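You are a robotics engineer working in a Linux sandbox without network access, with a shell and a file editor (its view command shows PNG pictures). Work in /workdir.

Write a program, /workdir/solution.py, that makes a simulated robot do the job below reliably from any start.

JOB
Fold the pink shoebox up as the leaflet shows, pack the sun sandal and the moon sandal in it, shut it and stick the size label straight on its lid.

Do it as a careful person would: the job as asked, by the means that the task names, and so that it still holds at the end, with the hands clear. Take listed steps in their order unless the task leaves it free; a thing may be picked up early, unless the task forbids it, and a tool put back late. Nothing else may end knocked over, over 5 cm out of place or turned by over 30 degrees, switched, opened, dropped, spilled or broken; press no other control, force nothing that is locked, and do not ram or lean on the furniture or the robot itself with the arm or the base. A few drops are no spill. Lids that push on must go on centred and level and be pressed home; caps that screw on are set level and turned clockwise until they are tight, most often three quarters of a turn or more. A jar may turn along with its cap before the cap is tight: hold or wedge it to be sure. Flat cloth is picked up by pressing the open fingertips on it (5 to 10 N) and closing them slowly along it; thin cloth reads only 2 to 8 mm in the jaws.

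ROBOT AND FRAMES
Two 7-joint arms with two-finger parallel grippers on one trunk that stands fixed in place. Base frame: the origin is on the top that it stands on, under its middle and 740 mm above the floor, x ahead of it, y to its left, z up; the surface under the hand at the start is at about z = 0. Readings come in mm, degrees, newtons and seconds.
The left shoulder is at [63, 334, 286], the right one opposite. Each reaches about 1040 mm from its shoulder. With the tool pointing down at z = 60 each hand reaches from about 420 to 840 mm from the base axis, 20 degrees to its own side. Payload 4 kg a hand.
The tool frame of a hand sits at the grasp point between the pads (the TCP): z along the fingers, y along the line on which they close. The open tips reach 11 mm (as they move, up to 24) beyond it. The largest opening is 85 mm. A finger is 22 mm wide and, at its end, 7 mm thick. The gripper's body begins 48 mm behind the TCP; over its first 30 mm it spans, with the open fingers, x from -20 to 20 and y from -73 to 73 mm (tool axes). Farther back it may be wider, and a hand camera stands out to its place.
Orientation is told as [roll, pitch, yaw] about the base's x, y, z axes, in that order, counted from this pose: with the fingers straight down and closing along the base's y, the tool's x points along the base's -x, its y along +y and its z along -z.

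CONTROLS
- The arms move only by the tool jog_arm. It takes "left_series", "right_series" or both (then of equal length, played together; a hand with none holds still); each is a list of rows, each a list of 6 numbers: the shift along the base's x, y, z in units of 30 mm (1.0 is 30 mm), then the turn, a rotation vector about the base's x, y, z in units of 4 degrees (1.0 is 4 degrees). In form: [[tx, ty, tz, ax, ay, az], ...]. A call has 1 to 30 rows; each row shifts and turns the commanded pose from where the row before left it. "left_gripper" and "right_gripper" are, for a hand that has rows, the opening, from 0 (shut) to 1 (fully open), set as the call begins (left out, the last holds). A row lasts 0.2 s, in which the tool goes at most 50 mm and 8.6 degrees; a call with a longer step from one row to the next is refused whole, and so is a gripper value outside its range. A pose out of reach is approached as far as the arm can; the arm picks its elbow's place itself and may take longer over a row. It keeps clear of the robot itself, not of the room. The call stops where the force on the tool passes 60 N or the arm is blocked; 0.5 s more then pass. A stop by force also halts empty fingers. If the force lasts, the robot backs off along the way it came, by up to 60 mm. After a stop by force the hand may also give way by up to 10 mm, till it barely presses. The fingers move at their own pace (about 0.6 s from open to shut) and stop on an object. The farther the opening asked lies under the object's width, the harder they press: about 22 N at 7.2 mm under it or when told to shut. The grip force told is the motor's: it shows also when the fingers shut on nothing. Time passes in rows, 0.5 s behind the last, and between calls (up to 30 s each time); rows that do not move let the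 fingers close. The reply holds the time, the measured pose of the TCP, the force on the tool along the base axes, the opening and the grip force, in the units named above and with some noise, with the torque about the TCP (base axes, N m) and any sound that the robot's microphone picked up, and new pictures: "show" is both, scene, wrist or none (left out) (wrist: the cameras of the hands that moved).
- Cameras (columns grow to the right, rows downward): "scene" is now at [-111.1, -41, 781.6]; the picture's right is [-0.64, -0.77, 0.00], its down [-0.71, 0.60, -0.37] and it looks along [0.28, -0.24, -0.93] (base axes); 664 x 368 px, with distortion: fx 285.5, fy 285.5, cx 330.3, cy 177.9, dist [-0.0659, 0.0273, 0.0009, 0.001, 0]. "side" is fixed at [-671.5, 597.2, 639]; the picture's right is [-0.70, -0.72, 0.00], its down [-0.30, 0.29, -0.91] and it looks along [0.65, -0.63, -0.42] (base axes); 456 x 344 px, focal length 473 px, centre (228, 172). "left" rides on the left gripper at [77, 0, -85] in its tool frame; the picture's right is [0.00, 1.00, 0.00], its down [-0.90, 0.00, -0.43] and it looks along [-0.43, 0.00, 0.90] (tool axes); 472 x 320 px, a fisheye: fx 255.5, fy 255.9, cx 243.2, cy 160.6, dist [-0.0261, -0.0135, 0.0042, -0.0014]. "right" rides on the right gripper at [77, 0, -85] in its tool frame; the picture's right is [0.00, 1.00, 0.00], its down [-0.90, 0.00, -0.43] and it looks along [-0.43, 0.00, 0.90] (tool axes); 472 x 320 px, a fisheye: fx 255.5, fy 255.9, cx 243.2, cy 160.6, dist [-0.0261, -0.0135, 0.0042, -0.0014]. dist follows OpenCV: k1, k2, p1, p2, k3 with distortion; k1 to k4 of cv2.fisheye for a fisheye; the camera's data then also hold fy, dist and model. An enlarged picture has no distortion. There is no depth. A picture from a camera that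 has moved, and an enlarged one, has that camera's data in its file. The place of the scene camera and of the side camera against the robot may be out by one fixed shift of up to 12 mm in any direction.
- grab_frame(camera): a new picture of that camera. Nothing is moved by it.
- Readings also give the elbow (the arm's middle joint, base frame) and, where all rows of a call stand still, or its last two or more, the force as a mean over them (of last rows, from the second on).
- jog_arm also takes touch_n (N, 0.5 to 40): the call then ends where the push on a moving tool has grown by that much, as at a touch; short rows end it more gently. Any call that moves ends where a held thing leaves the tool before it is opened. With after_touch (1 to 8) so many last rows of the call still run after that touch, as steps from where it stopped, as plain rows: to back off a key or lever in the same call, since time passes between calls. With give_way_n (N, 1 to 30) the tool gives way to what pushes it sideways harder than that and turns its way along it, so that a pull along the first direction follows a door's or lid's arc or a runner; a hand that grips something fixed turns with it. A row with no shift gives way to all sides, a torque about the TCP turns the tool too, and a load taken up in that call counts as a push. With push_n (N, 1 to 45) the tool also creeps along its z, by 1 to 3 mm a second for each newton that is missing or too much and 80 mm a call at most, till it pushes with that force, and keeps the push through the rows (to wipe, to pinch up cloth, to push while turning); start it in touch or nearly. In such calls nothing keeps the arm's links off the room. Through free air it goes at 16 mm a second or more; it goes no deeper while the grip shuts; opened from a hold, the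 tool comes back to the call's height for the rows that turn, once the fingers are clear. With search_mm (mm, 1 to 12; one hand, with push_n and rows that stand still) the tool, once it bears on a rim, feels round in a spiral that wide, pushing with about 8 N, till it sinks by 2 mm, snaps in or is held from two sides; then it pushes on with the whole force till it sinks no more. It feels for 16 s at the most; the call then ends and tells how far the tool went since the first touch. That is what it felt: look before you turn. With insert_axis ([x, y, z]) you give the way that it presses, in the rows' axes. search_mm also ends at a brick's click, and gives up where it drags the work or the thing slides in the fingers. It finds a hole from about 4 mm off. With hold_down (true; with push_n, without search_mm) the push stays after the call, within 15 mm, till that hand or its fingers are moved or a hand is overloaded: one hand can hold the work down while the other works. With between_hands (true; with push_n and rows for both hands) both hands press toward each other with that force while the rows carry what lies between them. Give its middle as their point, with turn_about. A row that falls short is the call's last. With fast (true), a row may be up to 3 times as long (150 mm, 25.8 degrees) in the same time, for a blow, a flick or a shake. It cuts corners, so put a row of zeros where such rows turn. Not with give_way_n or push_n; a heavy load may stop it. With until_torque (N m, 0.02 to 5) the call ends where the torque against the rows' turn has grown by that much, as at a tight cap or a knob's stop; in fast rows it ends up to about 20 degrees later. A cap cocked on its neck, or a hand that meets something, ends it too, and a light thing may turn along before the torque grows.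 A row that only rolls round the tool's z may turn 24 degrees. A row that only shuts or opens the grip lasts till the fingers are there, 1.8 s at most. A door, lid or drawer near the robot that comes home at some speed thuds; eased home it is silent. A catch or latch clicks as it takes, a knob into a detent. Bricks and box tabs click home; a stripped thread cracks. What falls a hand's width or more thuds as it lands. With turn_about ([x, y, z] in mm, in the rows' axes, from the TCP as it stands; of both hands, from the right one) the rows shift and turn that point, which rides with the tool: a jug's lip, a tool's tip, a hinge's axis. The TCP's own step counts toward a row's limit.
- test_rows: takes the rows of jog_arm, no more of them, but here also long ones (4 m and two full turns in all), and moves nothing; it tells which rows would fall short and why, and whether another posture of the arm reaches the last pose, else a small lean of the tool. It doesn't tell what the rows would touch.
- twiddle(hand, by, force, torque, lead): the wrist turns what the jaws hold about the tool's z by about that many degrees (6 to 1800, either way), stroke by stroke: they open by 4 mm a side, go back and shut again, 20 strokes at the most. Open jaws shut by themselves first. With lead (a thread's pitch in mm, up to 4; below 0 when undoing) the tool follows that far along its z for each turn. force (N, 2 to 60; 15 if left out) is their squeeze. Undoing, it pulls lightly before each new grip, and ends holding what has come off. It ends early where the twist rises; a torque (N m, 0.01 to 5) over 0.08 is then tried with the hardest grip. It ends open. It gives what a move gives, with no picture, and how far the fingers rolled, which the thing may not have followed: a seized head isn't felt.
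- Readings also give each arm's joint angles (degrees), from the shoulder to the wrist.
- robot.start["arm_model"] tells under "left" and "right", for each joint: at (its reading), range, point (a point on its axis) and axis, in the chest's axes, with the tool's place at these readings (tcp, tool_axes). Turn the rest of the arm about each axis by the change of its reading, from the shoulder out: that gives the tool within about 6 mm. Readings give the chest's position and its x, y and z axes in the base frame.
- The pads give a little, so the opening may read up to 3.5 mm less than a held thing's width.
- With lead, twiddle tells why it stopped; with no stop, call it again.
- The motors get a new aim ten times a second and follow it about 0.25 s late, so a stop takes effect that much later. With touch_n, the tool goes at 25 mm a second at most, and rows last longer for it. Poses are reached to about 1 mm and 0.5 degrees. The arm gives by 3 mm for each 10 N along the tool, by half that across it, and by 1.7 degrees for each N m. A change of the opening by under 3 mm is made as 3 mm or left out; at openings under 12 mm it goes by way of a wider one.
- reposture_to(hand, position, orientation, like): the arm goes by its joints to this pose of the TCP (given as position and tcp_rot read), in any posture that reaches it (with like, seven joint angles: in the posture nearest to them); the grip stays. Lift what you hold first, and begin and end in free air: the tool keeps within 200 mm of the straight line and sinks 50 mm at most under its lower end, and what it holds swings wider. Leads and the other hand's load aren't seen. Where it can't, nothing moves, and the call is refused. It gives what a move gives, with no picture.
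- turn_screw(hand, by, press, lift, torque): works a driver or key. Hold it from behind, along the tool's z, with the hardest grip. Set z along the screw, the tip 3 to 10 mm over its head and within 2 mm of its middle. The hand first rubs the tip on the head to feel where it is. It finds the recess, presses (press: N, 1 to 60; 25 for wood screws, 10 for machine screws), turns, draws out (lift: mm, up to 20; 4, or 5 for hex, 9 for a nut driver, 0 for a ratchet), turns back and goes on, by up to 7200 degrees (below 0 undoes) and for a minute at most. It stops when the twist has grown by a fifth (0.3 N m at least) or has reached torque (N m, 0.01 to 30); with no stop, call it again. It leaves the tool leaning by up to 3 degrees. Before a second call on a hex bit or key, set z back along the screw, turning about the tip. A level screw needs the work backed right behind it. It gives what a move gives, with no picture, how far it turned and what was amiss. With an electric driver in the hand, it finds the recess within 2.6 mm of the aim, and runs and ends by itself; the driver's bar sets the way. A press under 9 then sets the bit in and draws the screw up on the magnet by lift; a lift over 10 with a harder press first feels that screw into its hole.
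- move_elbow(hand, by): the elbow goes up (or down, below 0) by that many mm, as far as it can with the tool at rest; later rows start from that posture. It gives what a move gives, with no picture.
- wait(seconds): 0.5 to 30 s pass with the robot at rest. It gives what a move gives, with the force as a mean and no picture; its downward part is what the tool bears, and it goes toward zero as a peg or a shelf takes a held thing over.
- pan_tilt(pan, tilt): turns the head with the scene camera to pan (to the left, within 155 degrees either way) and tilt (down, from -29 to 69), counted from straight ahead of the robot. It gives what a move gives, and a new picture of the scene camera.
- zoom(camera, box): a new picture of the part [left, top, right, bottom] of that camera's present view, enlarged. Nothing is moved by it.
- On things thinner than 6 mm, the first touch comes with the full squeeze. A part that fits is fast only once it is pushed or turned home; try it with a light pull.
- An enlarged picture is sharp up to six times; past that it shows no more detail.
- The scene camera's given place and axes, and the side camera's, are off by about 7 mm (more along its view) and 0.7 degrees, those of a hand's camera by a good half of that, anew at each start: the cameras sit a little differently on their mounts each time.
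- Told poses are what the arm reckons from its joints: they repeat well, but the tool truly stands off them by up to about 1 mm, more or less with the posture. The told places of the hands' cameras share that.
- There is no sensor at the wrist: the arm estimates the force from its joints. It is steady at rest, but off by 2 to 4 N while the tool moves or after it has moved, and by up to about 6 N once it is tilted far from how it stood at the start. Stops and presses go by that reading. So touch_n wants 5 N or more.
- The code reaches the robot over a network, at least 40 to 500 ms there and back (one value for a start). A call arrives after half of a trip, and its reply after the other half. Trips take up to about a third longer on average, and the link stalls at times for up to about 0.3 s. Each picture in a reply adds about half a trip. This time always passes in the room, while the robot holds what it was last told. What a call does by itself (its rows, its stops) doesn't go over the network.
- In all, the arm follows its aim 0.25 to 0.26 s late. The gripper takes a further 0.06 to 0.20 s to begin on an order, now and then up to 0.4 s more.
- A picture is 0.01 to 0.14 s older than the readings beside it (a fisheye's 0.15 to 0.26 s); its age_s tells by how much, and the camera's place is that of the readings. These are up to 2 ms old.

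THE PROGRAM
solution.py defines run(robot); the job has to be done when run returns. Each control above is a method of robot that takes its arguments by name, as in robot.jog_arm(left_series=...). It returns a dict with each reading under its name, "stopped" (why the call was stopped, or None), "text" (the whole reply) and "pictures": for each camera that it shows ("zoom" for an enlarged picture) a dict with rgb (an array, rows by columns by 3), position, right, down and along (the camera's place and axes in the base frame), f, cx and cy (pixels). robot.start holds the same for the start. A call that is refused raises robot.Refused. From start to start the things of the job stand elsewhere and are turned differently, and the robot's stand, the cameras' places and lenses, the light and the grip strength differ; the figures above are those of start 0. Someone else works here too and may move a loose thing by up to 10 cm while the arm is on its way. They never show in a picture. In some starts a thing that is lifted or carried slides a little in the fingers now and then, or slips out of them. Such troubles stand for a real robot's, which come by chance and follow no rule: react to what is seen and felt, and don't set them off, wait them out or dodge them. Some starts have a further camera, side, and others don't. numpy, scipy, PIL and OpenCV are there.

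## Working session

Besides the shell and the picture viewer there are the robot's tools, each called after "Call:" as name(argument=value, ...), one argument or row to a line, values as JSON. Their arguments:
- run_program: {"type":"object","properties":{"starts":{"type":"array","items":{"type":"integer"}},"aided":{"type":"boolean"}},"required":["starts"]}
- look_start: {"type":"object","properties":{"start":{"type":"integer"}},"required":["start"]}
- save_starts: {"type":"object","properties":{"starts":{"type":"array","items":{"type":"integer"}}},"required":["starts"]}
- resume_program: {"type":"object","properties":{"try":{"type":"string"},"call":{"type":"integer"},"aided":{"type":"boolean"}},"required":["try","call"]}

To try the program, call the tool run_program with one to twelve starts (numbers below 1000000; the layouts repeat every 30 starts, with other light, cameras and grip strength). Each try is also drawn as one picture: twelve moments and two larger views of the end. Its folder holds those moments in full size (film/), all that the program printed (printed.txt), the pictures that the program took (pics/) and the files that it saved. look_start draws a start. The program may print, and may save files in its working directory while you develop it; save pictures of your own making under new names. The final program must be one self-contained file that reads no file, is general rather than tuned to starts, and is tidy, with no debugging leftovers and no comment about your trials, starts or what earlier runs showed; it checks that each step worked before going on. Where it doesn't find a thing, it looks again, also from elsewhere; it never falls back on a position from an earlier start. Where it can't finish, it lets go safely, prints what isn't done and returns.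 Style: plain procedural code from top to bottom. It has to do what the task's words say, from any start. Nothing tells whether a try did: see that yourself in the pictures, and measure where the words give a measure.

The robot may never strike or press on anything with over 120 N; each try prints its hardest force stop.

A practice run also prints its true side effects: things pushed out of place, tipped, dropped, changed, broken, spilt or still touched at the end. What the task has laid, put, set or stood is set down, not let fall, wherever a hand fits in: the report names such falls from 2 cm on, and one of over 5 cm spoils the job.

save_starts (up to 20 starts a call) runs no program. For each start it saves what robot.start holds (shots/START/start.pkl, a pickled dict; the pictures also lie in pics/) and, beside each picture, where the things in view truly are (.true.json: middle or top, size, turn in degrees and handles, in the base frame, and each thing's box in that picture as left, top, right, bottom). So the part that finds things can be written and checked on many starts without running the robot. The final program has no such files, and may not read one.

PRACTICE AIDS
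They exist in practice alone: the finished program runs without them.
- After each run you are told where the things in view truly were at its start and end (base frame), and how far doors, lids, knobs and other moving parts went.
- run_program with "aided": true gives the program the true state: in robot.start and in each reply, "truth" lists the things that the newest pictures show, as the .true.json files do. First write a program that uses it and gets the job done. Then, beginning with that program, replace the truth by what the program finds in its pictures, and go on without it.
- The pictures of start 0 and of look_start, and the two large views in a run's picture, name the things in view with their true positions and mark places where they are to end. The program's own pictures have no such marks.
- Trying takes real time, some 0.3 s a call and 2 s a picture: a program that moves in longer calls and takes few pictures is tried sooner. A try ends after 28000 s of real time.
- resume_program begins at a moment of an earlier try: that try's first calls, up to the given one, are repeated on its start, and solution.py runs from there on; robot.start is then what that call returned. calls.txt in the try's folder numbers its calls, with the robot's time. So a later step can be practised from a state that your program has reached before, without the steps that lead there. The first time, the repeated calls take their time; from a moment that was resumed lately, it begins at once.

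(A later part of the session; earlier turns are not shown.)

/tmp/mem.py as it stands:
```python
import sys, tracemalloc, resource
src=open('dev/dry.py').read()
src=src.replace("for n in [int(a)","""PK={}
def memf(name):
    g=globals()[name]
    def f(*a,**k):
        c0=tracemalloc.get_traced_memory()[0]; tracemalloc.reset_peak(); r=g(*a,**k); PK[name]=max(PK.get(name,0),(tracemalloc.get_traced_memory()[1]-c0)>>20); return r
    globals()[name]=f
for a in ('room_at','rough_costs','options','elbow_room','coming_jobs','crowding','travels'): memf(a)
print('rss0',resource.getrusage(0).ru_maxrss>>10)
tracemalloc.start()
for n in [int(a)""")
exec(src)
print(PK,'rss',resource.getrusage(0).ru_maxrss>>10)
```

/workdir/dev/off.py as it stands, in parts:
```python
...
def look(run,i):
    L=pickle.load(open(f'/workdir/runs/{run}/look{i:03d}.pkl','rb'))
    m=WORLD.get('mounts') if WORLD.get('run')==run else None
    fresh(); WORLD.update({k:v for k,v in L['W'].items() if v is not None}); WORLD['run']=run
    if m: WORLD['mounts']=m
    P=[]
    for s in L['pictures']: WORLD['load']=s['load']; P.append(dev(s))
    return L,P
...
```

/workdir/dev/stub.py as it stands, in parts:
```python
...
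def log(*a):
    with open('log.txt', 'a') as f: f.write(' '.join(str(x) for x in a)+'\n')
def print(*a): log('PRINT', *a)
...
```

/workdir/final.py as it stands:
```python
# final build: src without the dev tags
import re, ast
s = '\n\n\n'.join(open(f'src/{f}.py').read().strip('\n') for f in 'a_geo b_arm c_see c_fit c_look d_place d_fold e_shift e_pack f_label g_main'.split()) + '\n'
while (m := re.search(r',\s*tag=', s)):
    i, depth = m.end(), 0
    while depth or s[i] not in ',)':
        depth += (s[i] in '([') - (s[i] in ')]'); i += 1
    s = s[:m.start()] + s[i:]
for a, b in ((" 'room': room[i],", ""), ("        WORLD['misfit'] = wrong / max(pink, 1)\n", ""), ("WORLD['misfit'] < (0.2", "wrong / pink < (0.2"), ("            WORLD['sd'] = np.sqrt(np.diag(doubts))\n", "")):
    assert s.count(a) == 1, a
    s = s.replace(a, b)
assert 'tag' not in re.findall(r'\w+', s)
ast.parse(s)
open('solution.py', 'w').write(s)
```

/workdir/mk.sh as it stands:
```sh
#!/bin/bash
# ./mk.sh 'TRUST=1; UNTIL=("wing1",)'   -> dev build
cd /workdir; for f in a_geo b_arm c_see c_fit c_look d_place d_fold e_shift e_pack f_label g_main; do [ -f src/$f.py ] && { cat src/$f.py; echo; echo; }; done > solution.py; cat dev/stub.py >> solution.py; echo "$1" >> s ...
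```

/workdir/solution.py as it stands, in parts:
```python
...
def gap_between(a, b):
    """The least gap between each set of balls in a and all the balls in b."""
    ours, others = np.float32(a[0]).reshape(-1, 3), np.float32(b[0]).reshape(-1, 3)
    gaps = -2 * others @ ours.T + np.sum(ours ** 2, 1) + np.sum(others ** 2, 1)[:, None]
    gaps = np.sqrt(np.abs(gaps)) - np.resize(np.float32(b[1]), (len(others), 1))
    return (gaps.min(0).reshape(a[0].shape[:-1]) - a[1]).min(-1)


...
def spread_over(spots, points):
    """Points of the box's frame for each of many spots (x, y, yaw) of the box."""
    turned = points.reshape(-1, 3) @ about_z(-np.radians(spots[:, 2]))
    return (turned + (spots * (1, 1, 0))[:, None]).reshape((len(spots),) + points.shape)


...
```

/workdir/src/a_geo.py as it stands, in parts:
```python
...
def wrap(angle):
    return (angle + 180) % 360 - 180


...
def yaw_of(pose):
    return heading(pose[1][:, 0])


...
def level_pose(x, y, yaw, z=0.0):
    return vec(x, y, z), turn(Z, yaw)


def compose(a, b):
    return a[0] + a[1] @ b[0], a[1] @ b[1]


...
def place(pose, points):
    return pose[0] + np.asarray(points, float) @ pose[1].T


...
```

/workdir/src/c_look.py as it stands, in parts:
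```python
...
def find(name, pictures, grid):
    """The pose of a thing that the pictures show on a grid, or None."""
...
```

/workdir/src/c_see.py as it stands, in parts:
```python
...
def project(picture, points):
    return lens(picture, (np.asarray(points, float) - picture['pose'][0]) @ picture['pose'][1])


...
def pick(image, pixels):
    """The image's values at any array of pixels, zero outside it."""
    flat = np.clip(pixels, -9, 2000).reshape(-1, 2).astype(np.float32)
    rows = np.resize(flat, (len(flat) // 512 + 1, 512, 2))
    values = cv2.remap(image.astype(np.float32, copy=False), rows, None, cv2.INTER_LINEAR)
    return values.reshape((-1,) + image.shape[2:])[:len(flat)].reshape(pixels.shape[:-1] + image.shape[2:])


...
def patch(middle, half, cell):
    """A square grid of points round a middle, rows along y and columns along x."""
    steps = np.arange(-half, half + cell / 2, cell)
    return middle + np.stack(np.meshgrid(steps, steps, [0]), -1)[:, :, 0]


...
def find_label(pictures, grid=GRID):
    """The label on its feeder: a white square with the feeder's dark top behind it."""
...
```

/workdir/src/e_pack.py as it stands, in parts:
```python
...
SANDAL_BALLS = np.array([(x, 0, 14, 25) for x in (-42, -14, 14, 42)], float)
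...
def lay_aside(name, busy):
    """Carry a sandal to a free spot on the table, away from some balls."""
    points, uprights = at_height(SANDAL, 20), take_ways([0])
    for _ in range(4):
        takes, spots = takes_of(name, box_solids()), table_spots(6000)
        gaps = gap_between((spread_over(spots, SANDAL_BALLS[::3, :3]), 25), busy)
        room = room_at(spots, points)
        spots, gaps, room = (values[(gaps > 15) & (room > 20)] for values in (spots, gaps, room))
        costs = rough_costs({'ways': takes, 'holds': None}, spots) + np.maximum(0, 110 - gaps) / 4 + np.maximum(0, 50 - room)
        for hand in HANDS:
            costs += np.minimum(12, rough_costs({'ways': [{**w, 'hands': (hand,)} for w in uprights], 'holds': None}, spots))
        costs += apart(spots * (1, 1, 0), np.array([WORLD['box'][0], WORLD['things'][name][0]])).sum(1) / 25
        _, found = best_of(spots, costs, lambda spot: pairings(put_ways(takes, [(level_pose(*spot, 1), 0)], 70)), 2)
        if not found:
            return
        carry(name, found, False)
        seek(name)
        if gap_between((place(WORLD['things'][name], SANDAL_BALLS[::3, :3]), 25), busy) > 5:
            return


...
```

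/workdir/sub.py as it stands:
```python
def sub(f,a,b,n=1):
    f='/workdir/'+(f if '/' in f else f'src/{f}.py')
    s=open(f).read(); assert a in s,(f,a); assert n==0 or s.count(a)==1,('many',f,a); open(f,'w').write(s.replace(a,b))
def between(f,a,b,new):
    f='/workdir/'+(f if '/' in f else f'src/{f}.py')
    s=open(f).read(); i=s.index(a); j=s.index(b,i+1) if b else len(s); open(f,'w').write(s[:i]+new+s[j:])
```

View /workdir/runs/081_start130/film.png

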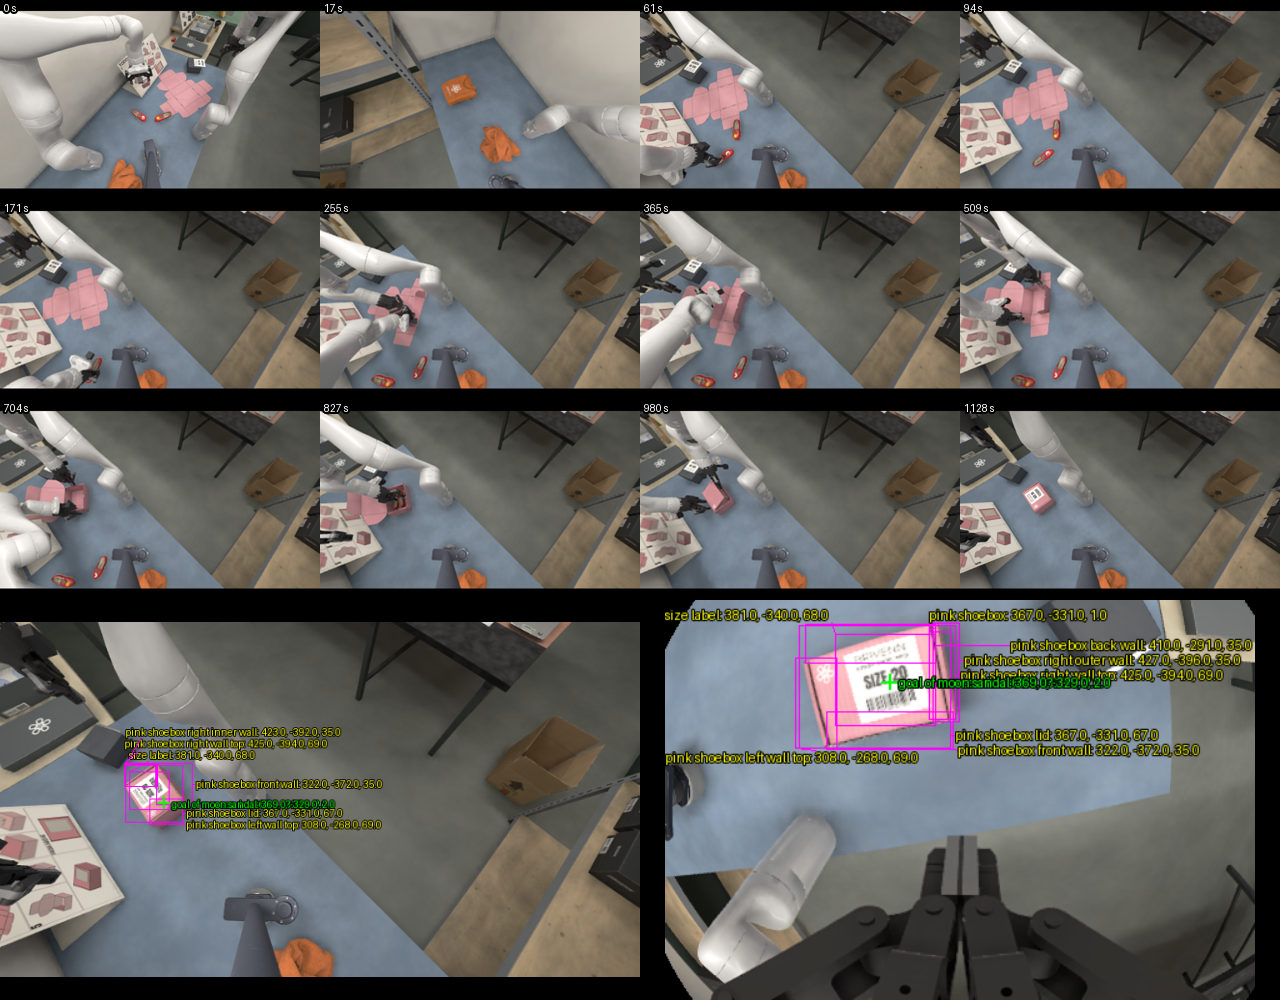

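```bash
cd /workdir && for d in runs/079_* runs/080_*; do echo $d $(grep -h "find.* size label" $d/log.txt | tail -2 | cut -c1-90) $(grep -h "sheet" $d/log.txt | cut -c1-130| sed 's/array//g'); done; cat dev/finds.py | head -40
```

```text
runs/079_start38 find64 size label [591,-443,-70] ('true', '[593,-443,75,-71,0]') False find65 size label None ('true', '[593,-443,75,-71,0]') False sheet67 (([-1., 2., -0.]), -1.5) ('true', ([ 2.2, 1.6, -2.5]), -80.0, 47, -79) sheet69 (([1., 2., 0.]), -2.0) ('true', ([0.4, 2.7, 0.4]), -80.0, 2, -79)
runs/079_start41 find70 size label [574,-637,-22] ('true', '[574,-636,75,-21,0]') False find71 size label [574,-637,-22] ('true', '[574,-636,75,-21,0]') False sheet73 (([-1., 0., -0.]), -1.5) ('true', ([-1.7, -0.8, -3.8]), -22.0, 48, -23) sheet75 (([-3., -1., 0.]), -0.5) ('true', ([-0.7, 1.4, 0.4]), -22.0, 2, -23)
runs/079_start43 find21 size label [527,-489,-68] ('true', '[527,-488,75,-68,0]') False find25 size label [527,-489,-70] ('true', '[527,-488,75,-68,0]') False
runs/079_start46 find76 size label [238,-217,-94] ('true', '[239,-215,75,-95,0]') False find77 size label [240,-215,80] ('true', '[239,-215,75,-95,0]') False sheet79 None ('true', ([-3.5, -0.3, -2.4]), 29.0, 69, 30) sheet80 (([-3., 9., 0.]), -7.5) ('true', ([-3.5, -0.3, -2.4]), 29.0, 69, 30) sheet82 (([-4., 3., 0.]), -2.0) ('true', ([-3.1, 1. , -0.6]), 30.0, 2, 30)
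runs/080_start112 find86 size label [247,-201,-90] ('true', '[248,-202,75,-89,0]') False find87 size label [249,-205,180] ('true', '[248,-202,75,-89,0]') False sheet89 (([-3., 1., -0.]), -2.0) ('true', ([ 0.3, -0.2, -6.1]), 88.0, 42, 90) sheet91 (([ 0., -2., 0.]), -2.0) ('true', ([0.5, 0.4, 0.4]), 89.0, 2, 89)
runs/080_start30 find66 size label [191,-539,-60] ('true', '[193,-541,75,-59,0]') False find67 size label [193,-535,-58] ('true', '[193,-541,75,-59,0]') False sheet69 (([ 2., 0., -0.]), -0.5) ('true', ([ 2.2, -0.8, -2.3]), -148.0, 48, -150) sheet71 (([0., 0., 0.]), -1.5) ('true', ([1.6, 0.4, 0.4]), -149.0, 2, -150)
runs/080_start37 find92 size label [225,-426,-96] ('true', '[227,-425,75,-96,0]') False find93 size label [337,-498,46] ('true', '[227,-425,75,-96,0]') False sheet95 (([0., 0., 0.]), -0.5) ('true', ([ 1.4, 1.1, -1.5]), -135.0, 68, -135) sheet97 (([-2., 0., 0.]), -1.5) ('true', ([-3.6, -0.2, 0.4]), -135.0, 2, -135)
runs/080_start44 find72 size label [243,-504,-114] ('true', '[243,-504,75,-115,0]') False find73 size label [301,-448,160] ('true', '[243,-504,75,-115,0]') False sheet75 (([ 0., -2., 0.]), -4.0) ('true', ([ 2.6, -2.1, -5.3]), 179.0, 42, -177) sheet77 (([ 2., -2., 0.]), -4.0) ('true', ([ 1.4, -1.4, -0.6]), -178.0, 2, -177)
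runs/080_start47 find73 size label [627,-438,-30] ('true', '[628,-440,75,-30,0]') False find74 size label [625,-438,-118] ('true', '[628,-440,75,-30,0]') False sheet76 (([ 2., -1., 0.]), -2.0) ('true', ([ 1.4, -2.6, -4.4]), -52.0, 48, -54) sheet78 (([ 2., -1., 0.]), -1.5) ('true', ([1.5, 0.2, 0.4]), -54.0, 2, -54)
runs/080_start50 find66 size label [178,834,76] ('true', '[176,833,75,75,0]') False find67 size label [180,832,74] ('true', '[176,833,75,75,0]') False sheet69 (([-1., 2., 0.]), -1.5) ('true', ([ 1.2, 0.4, -3.1]), 91.0, 59, 91) sheet71 (([-1., 1., 0.]), -1.5) ('true', ([-0.3, 0.4, -0.6]), 91.0, 2, 92)
runs/080_start55 find68 size label [498,-582,-28] ('true', '[498,-583,75,-29,0]') False find69 size label [500,-582,-28] ('true', '[498,-583,75,-29,0]') False sheet71 (([-4., -2., 0.]), -1.5) ('true', ([-1.1, -2.8, -4.7]), -53.0, 48, -51) sheet73 (([1., 2., 0.]), -0.5) ('true', ([0.8, 1.1, 0.4]), -52.0, 2, -52)
runs/080_start58 find66 size label [585,-625,-32] ('true', '[585,-625,75,-32,0]') False find67 size label [587,-625,-34] ('true', '[585,-625,75,-32,0]') False sheet69 (([ 0., -2., 0.]), -1.5) ('true', ([ 1.6, -2.5, -4.3]), -55.0, 48, -54) sheet71 (([2., 2., 0.]), -1.5) ('true', ([ 0.7, 1.1, -0.6]), -54.0, 2, -54)
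runs/080_start59 find66 size label [601,-502,-36] ('true', '[600,-501,75,-37,0]') False find67 size label [599,-502,-38] ('true', '[600,-501,75,-37,0]') False sheet69 (([-1., -1., -0.]), -4.0) ('true', ([-0.8, -2.3, -5.5]), -45.0, 48, -45) sheet71 (([-1., 0., 0.]), -2.0) ('true', ([-1.3, 0.7, -0.6]), -46.0, 2, -46)
runs/080_start63 find77 size label [300,723,102] ('true', '[299,723,75,101,0]') False find78 size label [302,723,100] ('true', '[299,723,75,101,0]') False sheet80 (([-1., 0., 0.]), -0.5) ('true', ([-0.1, 0.7, -2. ]), -58.0, 48, -60) sheet82 (([-1., 2., 0.]), -1.5) ('true', ([-0.3, 1.8, -0.6]), -59.0, 2, -59)
runs/080_start73 find72 size label [527,-488,-70] ('true', '[527,-488,75,-68,0]') False find73 size label [527,-488,-70] ('true', '[527,-488,75,-68,0]') False sheet75 (([-1., -1., 0.]), -0.5) ('true', ([ 0.2, -1. , -2.5]), -36.0, 48, -38) sheet77 (([1., 1., 0.]), -0.5) ('true', ([-0.2, 1.1, -0.6]), -38.0, 2, -40)
runs/080_start99 find4 size label [148,672,66] ('true', '[150,672,75,66,0]') False find53 size label [148,672,66] ('true', '[150,672,75,66,0]') False
# python3 dev/finds.py RUN id...  : pictures of find records with masks
exec(open('dev/off.py').read())
tiles=[]
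for a in sys.argv[1:]:
    if not a.isdigit(): run=a; continue
    L,P=look(run,int(a))
    for p in P[:1]:
        im=p['rgb'].copy(); name=L['name']
        g=patch(L['grid']*(1,1,0),170,2); pose=find(name,[p],g); t=L['T'].get(name)
        print(a,name,pose and (pose[0],round(yaw_of(pose))),t and (t['centre'],t['yaw']), name in SANDALS and [(q[0],round(y,3)) for q,y in find_sandals([p],g)])
        if pose: cv2.polylines(im,[project(p,place(pose,at_height(along_edges(LABEL,4) if name=='size label' else SANDAL,0 if name=='size label' else 14))).round().astype(np.int32)],True,(0,255,0))
        m=(p['rgb']*0.4).astype(np.uint8)
        for k,c in (('table',(0,0,160)),('red',(255,0,0)),('yellow',(255,255,0)),('white',(255,255,255)),('dark',(0,120,0))): m[p[k]]=c
        m[~p['clear']]//=3
        tiles+=[im,m]
sheet(tiles,4)
```

View /workdir/runs/081_start121/film.png

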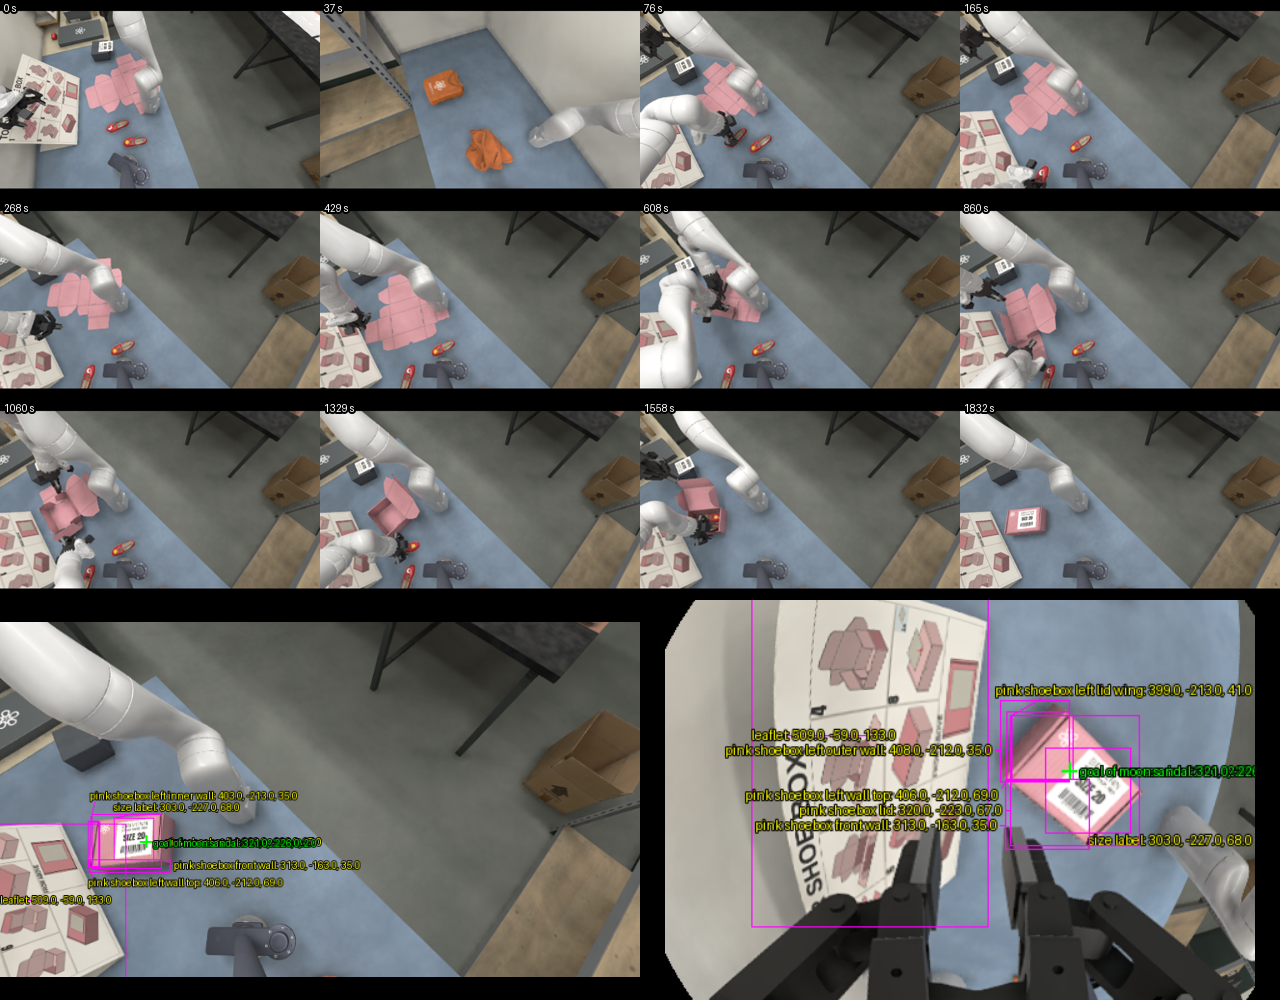

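```bash
cd /workdir && ./mk.sh 'TRUST=2'; cat > /tmp/yaw.py <<'E'
exec(open('dev/off.py').read())
import re
R=[]
for d in sorted(glob.glob('runs/07[2-9]_*')+glob.glob('runs/080_*')):
    if not os.path.exists(d+'/log.txt'): continue
    ids=re.findall(r'find(\d+) size label',open(d+'/log.txt').read())
    for i in ids[:2]:
        L,P=look(d[5:],int(i)); t=L['T'].get('size label')
        g=patch(L['grid']*(1,1,0),170,2); pose=find_label(P,g)
        if not pose or not t or np.linalg.norm(pose[0]-t['centre'])>10 or abs(wrap(yaw_of(pose)-t['yaw']))>10: continue
        out=[wrap(yaw_of(pose)-t['yaw'])]
        for sig in (1.5,2.5):
            q=pose
            for _ in range(3):
                light=pick(P[0]['light'],project(P[0],place(q,patch(0*X,56,1))))
                s=ndimage.gaussian_filter(light,sig,(0,1))+1j*ndimage.gaussian_filter(light,sig,(1,0))
                q=compose(q,level_pose(0,0,np.angle(np.sum(s**4),True)/4))
            out.append(wrap(yaw_of(q)-t['yaw']))
        R.append(out); print(d[5:],i,np.array(out))
R=np.array(R); print(R.mean(0).round(2).tolist(),R.std(0).round(2).tolist(),np.abs(R).max(0))
E
export OPENBLAS_NUM_THREADS=1; python3 /tmp/yaw.py 2>&1 | tail -45
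```

```text
Traceback (most recent call last):
  File "/tmp/yaw.py", line 5, in <module>
    if not os.path.exists(d+'/log.txt'): continue
           ^^
NameError: name 'os' is not defined. Did you forget to import 'os'?
```

```bash
cd /workdir && sed -i 's/^import re/import re, os, glob/' /tmp/yaw.py; export OPENBLAS_NUM_THREADS=1; python3 /tmp/yaw.py 2>&1 | tail -45
```

```text
072_start79 92 [-3.   0.4  0.1]
073_start34 4 [ 0.  -0.2  0. ]
073_start34 70 [ 0.  -0.4 -0.1]
073_start82 4 [1.  0.3 0.4]
073_start82 109 [-1.   0.3  0.5]
074_start36 70 [0.  0.  0.5]
074_start36 71 [ 0.  -0.3  0. ]
075_start36 70 [ 0.  -0.3  0.2]
075_start36 71 [ 0.  -0.3  0.1]
076_start36 70 [ 0.  -0.5  0.1]
077_start36 70 [ 0.  -0.3  0.2]
078_start36 70 [ 0.  -0.2  0.3]
079_start38 4 [-1.  -0.6 -0.4]
079_start38 64 [ 1.  -0.7 -0.5]
079_start41 4 [-1.  -1.  -0.7]
079_start41 70 [-1.  -0.8 -0.6]
079_start43 4 [ 0.  -0.5 -0.4]
079_start43 9 [ 0.  -0.3 -0.2]
079_start46 4 [1.  0.3 0.6]
079_start46 72 [1.  0.3 0.5]
080_start112 4 [-1.  -0.2 -0. ]
080_start112 86 [-1.  -0.1  0.1]
080_start30 4 [ 1.  -0.1  0.1]
080_start30 66 [ 1.  -0.1  0.1]
080_start37 4 [0.  0.2 0.4]
080_start37 90 [0.  0.3 0.5]
080_start44 4 [-1.  -0.4 -0.2]
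080_start44 70 [-1.  -0.7 -0.4]
080_start47 4 [-0.   0.   0.2]
080_start47 73 [-0.   0.2  0.3]
080_start50 4 [ 1.  -0.1 -0. ]
080_start50 66 [ 1.  -0.3 -0. ]
080_start55 4 [1.  0.3 0.5]
080_start55 68 [1.  0.3 0.4]
080_start58 4 [-0.  -0.1  0.1]
080_start58 66 [-0.   0.   0.2]
080_start59 4 [-1.  -0.5 -0.3]
080_start59 66 [-1.  -0.9 -0.6]
080_start63 4 [1.  0.1 0.4]
080_start63 77 [1.  0.3 0.5]
080_start73 4 [ 0.  -0.9 -0.7]
080_start73 72 [ 0.  -1.1 -0.7]
080_start99 4 [ 0.  -0.2  0.2]
080_start99 53 [ 0.  -0.2  0.1]
[-0.07, -0.2, 0.03] [0.84, 0.39, 0.36] [3.  1.1 0.7]
```

```bash
cd /workdir && python3 - <<'E'
exec(open('sub.py').read())
sub('src/e_pack.py',"        gaps = gap_between((spread_over(spots, SANDAL_BALLS[::3, :3]), 25), busy)\n","        ends = np.array_split(spread_over(spots, SANDAL_BALLS[::3, :3]), 20)\n        gaps = np.concatenate([gap_between((some, 25), busy) for some in ends])\n")
E
./mk.sh 'TRUST=2'; export OPENBLAS_NUM_THREADS=1 OMP_NUM_THREADS=1; timeout 560 python3 /tmp/mem.py 2 9 2>&1 | cut -c1-250;  python3 /tmp/yaw.py 2>&1 | tail -1; python3 final.py; cp solution.py dev/final_082.py
```

```text
rss0 98
2 ok F P P D D D D D 30 37 65 F 15 F S 21 59 27 40 F S 44 F S 29 30 F S 32 17 41 43 13 F S 5 22 10 34 47 H 7 t1052 cpu115
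9 ok F P P D D D D 28 32 38 43 23 40 F S 14 37 18 36 45 38 18 42 8 F S 20 11 20 9 24 25 H 12 t953 cpu81
rss 285 240
[0.03, -0.2, 0.03] [0.36, 0.39, 0.36] [0.7 1.1 0.7]
```

Call:
run_program(
  starts=[159,168,150,152,154,157,164,166,172,169],
)

```text
start 159: the program ran to its end; ended at 902 s after 438 calls; force stops 0; side effects: none; picture: runs/082_start159/film.png
truly, at the start (base frame, mm): pink shoebox middle [325.0, 481.0, 1.0], turned 93.0 degrees; sun sandal middle [117.0, 98.0, 14.0], turned 53.0 degrees; pink shoebox inside top [321.0, 480.0, 2.0], turned 93.0 degrees; moon sandal middle [283.0, 156.0, 14.0], turned 85.0 degrees; size label middle [150.0, 672.0, 75.0], turned 66.0 degrees; pink shoebox front wall middle [419.0, 486.0, 1.0], turned to 0.0 degrees (shut 90.0, open 0.0); pink shoebox right front ear middle [411.0, 598.0, 1.0], turned to -0.0 degrees (shut 90.0, open 0.0); pink shoebox left front ear middle [424.0, 373.0, 1.0], turned to -0.0 degrees (shut 90.0, open 0.0); pink shoebox right outer wall middle [319.0, 603.0, 1.0], turned to -0.0 degrees (shut 90.0, open 0.0); pink shoebox right wall top middle [317.0, 639.0, 1.0], turned to 0.0 degrees (shut 90.0, open 0.0); pink shoebox left outer wall middle [332.0, 358.0, 1.0], turned to -0.0 degrees (shut 90.0, open 0.0); pink shoebox right inner wall middle [315.0, 675.0, 1.0], turned to 0.0 degrees (shut 90.0, open 0.0); pink shoebox left wall top middle [334.0, 322.0, 1.0], turned to 0.0 degrees (shut 90.0, open 0.0); pink shoebox back wall middle [231.0, 476.0, 1.0], turned to -0.0 degrees (shut 90.0, open 0.0); pink shoebox right back ear middle [227.0, 588.0, 1.0], turned to 0.0 degrees (shut 90.0, open 0.0); pink shoebox left inner wall middle [336.0,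 286.0, 1.0], turned to 0.0 degrees (shut 90.0, open 0.0)
truly, at the end (base frame, mm): pink shoebox middle [368.0, 354.0, 1.0], turned 58.0 degrees; sun sandal middle [37.0, 60.0, 14.0], turned 46.0 degrees; pink shoebox inside top [365.0, 356.0, 2.0], turned 58.0 degrees; moon sandal middle [190.0, -57.0, 14.0], turned 45.0 degrees; size label middle [150.0, 672.0, 75.0], turned 66.0 degrees; pink shoebox right lid wing middle [330.0, 503.0, 102.0], turned to -1.2 degrees (shut 90.0, open 0.0); pink shoebox right wall top middle [414.0, 427.0, 69.0], turned to 88.3 degrees (shut 90.0, open 0.0); pink shoebox tuck flap middle [227.0, 442.0, 164.0], turned to 40.1 degrees (shut 90.0, open 0.0); pink shoebox right outer wall middle [415.0, 429.0, 35.0], turned to 89.6 degrees (shut 90.0, open 0.0); pink shoebox right front ear middle [442.0, 410.0, 34.0], turned to 89.5 degrees (shut 90.0, open 0.0); pink shoebox right inner wall middle [412.0, 425.0, 36.0], turned to 91.1 degrees (shut 90.0, open 0.0); pink shoebox lid middle [275.0, 412.0, 102.0], turned to -55.7 degrees (shut 90.0, open 0.0); pink shoebox right back ear middle [385.0, 445.0, 34.0], turned to 89.5 degrees (shut 90.0, open 0.0); pink shoebox front wall middle [420.0, 322.0, 35.0], turned to 89.3 degrees (shut 90.0, open 0.0); pink shoebox back wall middle [317.0, 386.0, 35.0], turned to 89.5 degrees (shut 90.0, open 0.0); pink shoebox left wall top middle [323.0, 281.0, 69.0], turned to 89.3 degrees (shut 90.0, open 0.0)
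truly, parts that move: pink shoebox front wall turns from 90 (shut) to 0 (open) degrees: 0 at the start, 0 to 161.5 on the way, 89.3 at the end; pink shoebox right front ear turns from 90 (shut) to 0 (open) degrees: -0 at the start, -71.1 to 148.2 on the way, 89.5 at the end; pink shoebox left front ear turns from 90 (shut) to 0 (open) degrees: -0 at the start, -71.1 to 148 on the way, 89.5 at the end; pink shoebox right outer wall turns from 90 (shut) to 0 (open) degrees: -0 at the start, -0.1 to 90.5 on the way, 89.6 at the end; pink shoebox right wall top turns from 90 (shut) to 0 (open) degrees: 0 at the start, 0 to 89.1 on the way, 88.3 at the end; pink shoebox left outer wall turns from 90 (shut) to 0 (open) degrees: -0 at the start, -0 to 90.5 on the way, 89.6 at the end; pink shoebox right inner wall turns from 90 (shut) to 0 (open) degrees: 0 at the start, 0 to 139.6 on the way, 91.1 at the end; pink shoebox left wall top turns from 90 (shut) to 0 (open) degrees: 0 at the start, -0.1 to 92.9 on the way, 89.3 at the end
Stopped: a step does not come off, however often it is tried. Not done: pack sun sandal, nudge, wing 1, wing -1, raise lid, label.

start 168: the program ran to its end; ended at 1052 s after 517 calls; force stops 0; side effects: none; picture: runs/082_start168/film.png
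truly, at the start (base frame, mm): pink shoebox middle [309.0, -377.0, 1.0], turned -57.0 degrees; sun sandal middle [133.0, -79.0, 14.0], turned -15.0 degrees; pink shoebox inside top [312.0, -375.0, 2.0], turned -57.0 degrees; moon sandal middle [326.0, -89.0, 14.0], turned 117.0 degrees; size label middle [634.0, -456.0, 75.0], turned -13.0 degrees; leaflet middle [645.0, -117.0, 133.0], turned -42.0 degrees; pink shoebox right outer wall middle [375.0, -480.0, 1.0], turned to -0.0 degrees (shut 90.0, open 0.0); pink shoebox right wall top middle [395.0, -510.0, 1.0], turned to 0.0 degrees (shut 90.0, open 0.0); pink shoebox right inner wall middle [414.0, -540.0, 1.0], turned to 0.0 degrees (shut 90.0, open 0.0); pink shoebox right back ear middle [448.0, -421.0, 1.0], turned to 0.0 degrees (shut 90.0, open 0.0); pink shoebox right front ear middle [292.0, -522.0, 1.0], turned to -0.0 degrees (shut 90.0, open 0.0); pink shoebox tuck flap middle [541.0, -227.0, 1.0], turned to -0.0 degrees (shut 90.0, open 0.0); pink shoebox left lid wing middle [410.0, -186.0, 1.0], turned to 0.0 degrees (shut 90.0, open 0.0); pink shoebox back wall middle [388.0, -326.0, 1.0], turned to -0.0 degrees (shut 90.0, open 0.0); pink shoebox front wall middle [230.0, -428.0, 1.0], turned to 0.0 degrees (shut 90.0, open 0.0); pink shoebox right lid wing middle [524.0, -364.0, 1.0], turned to 0.0 degrees (shut 90.0, open 0.0)
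truly, at the end (base frame, mm): pink shoebox middle [311.0, -370.0, 1.0], turned -82.0 degrees; sun sandal middle [369.0, -119.0, 23.0], turned 128.0 degrees; pink shoebox inside top [315.0, -369.0, 2.0], turned -82.0 degrees; moon sandal middle [324.0, 202.0, 14.0], turned -136.0 degrees; size label middle [634.0, -456.0, 75.0], turned -13.0 degrees; pink shoebox tuck flap middle [481.0, -346.0, 158.0], turned to 41.4 degrees (shut 90.0, open 0.0); pink shoebox left lid wing middle [409.0, -250.0, 99.0], turned to -1.6 degrees (shut 90.0, open 0.0); pink shoebox lid middle [422.0, -355.0, 99.0], turned to -58.7 degrees (shut 90.0, open 0.0); pink shoebox left wall top middle [299.0, -284.0, 69.0], turned to 88.8 degrees (shut 90.0, open 0.0); pink shoebox left back ear middle [333.0, -280.0, 34.0], turned to 89.5 degrees (shut 90.0, open 0.0); pink shoebox left outer wall middle [299.0, -282.0, 35.0], turned to 89.6 degrees (shut 90.0, open 0.0); pink shoebox left inner wall middle [300.0, -287.0, 36.0], turned to 90.6 degrees (shut 90.0, open 0.0); pink shoebox left front ear middle [266.0, -289.0, 34.0], turned to 89.5 degrees (shut 90.0, open 0.0); pink shoebox back wall middle [371.0, -362.0, 35.0], turned to 89.2 degrees (shut 90.0, open 0.0); pink shoebox right lid wing middle [437.0, -459.0, 99.0], turned to -1.2 degrees (shut 90.0, open 0.0); orange t-shirt middle [-105.0, 183.0, 26.0], its own corners (two of the hem, then the upper outer ends) [[-87.0, 190.0, 1.0], [-153.0, 207.0, 1.0], [-194.0, 218.0, 5.0], [-7.0, 179.0, 1.0]], the middle of its top edge [-187.0, 264.0, 1.0], 24% lying open
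truly, parts that move: pink shoebox right outer wall turns from 90 (shut) to 0 (open) degrees: -0 at the start, -0.1 to 90.4 on the way, 89.6 at the end; pink shoebox right wall top turns from 90 (shut) to 0 (open) degrees: 0 at the start, 0 to 96.1 on the way, 94.9 at the end; pink shoebox right inner wall turns from 90 (shut) to 0 (open) degrees: 0 at the start, 0 to 138.4 on the way, 84.4 at the end; pink shoebox right back ear turns from 90 (shut) to 0 (open) degrees: 0 at the start, -4.8 to 148.3 on the way, 89.5 at the end; pink shoebox right front ear turns from 90 (shut) to 0 (open) degrees: -0 at the start, -73.6 to 147 on the way, 89.5 at the end; pink shoebox tuck flap turns from 90 (shut) to 0 (open) degrees: -0 at the start, -0 to 141.7 on the way, 41.4 at the end; pink shoebox left lid wing turns from 90 (shut) to 0 (open) degrees: 0 at the start, -1.6 to 0.3 on the way, -1.6 at the end; pink shoebox back wall turns from 90 (shut) to 0 (open) degrees: -0 at the start, -0.1 to 138.5 on the way, 89.2 at the end
Stopped: a step does not come off, however often it is tried. Not done: pack sun sandal, nudge, wing 1, wing -1, raise lid, label.

start 150: the program ran to its end; ended at 1377 s after 703 calls; force stops 0; side effects: none; picture: runs/082_start150/film.png
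truly, at the start (base frame, mm): pink shoebox middle [16.0, -159.0, 1.0], turned -90.0 degrees; sun sandal middle [286.0, 121.0, 14.0], turned 87.0 degrees; pink shoebox inside top [20.0, -159.0, 2.0], turned -90.0 degrees; moon sandal middle [219.0, 12.0, 14.0], turned 88.0 degrees; size label middle [193.0, -541.0, 75.0], turned -59.0 degrees; leaflet middle [510.0, -146.0, 133.0], turned -89.0 degrees; pink shoebox tuck flap middle [293.0, -159.0, 1.0], turned to -0.0 degrees (shut 90.0, open 0.0); pink shoebox left lid wing middle [204.0, -53.0, 1.0], turned to 0.0 degrees (shut 90.0, open 0.0); pink shoebox lid middle [203.0, -159.0, 1.0], turned to -0.0 degrees (shut 90.0, open 0.0); label feeder middle [224.0, -522.0, 38.0], turned -59.0 degrees; sample box lid middle [353.0, -825.0, 16.0], turned 0.0 degrees; pink shoebox left back ear middle [109.0, -46.0, 1.0], turned to 0.0 degrees (shut 90.0, open 0.0); pink shoebox back wall middle [110.0, -159.0, 1.0], turned to -0.0 degrees (shut 90.0, open 0.0); heel tip carton middle [558.0, -850.0, 12.0], turned -180.0 degrees; pink shoebox right lid wing middle [204.0, -265.0, 1.0], turned to 0.0 degrees (shut 90.0, open 0.0); pink shoebox left wall top middle [16.0, 0.0, 1.0], turned to 0.0 degrees (shut 90.0, open 0.0)
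truly, at the end (base frame, mm): pink shoebox middle [296.0, 210.0, 1.0], turned -53.0 degrees; sun sandal middle [326.0, 226.0, 16.0], turned -146.0 degrees; pink shoebox inside top [299.0, 212.0, 2.0], turned -53.0 degrees; moon sandal middle [278.0, 188.0, 16.0], turned -144.0 degrees; size label middle [309.0, 195.0, 68.0], turned -54.0 degrees; leaflet middle [510.0, -146.0, 133.0], turned -89.0 degrees; pink shoebox right wall top middle [348.0, 141.0, 69.0], turned to 90.6 degrees (shut 90.0, open 0.0); pink shoebox left wall top middle [245.0, 279.0, 69.0], turned to 92.2 degrees (shut 90.0, open 0.0); pink shoebox right front ear middle [321.0, 121.0, 34.0], turned to 89.5 degrees (shut 90.0, open 0.0); pink shoebox right outer wall middle [349.0, 139.0, 35.0], turned to 89.6 degrees (shut 90.0, open 0.0); pink shoebox right lid wing middle [343.0, 148.0, 41.0], turned to 96.3 degrees (shut 90.0, open 0.0); pink shoebox left back ear middle [271.0, 298.0, 33.0], turned to 89.5 degrees (shut 90.0, open 0.0); pink shoebox right inner wall middle [346.0, 143.0, 36.0], turned to 88.7 degrees (shut 90.0, open 0.0); orange t-shirt middle [206.0, 454.0, 26.0], its own corners (two of the hem, then the upper outer ends) [[223.0, 446.0, 1.0], [189.0, 505.0, 1.0], [167.0, 541.0, 5.0], [275.0, 386.0, 1.0]], the middle of its top edge [204.0, 569.0, 1.0], 24% lying open; pink shoebox back wall middle [344.0, 245.0, 35.0], turned to 90.5 degrees (shut 90.0, open 0.0); pink shoebox right back ear middle [374.0, 160.0, 33.0], turned to 89.5 degrees (shut 90.0, open 0.0)
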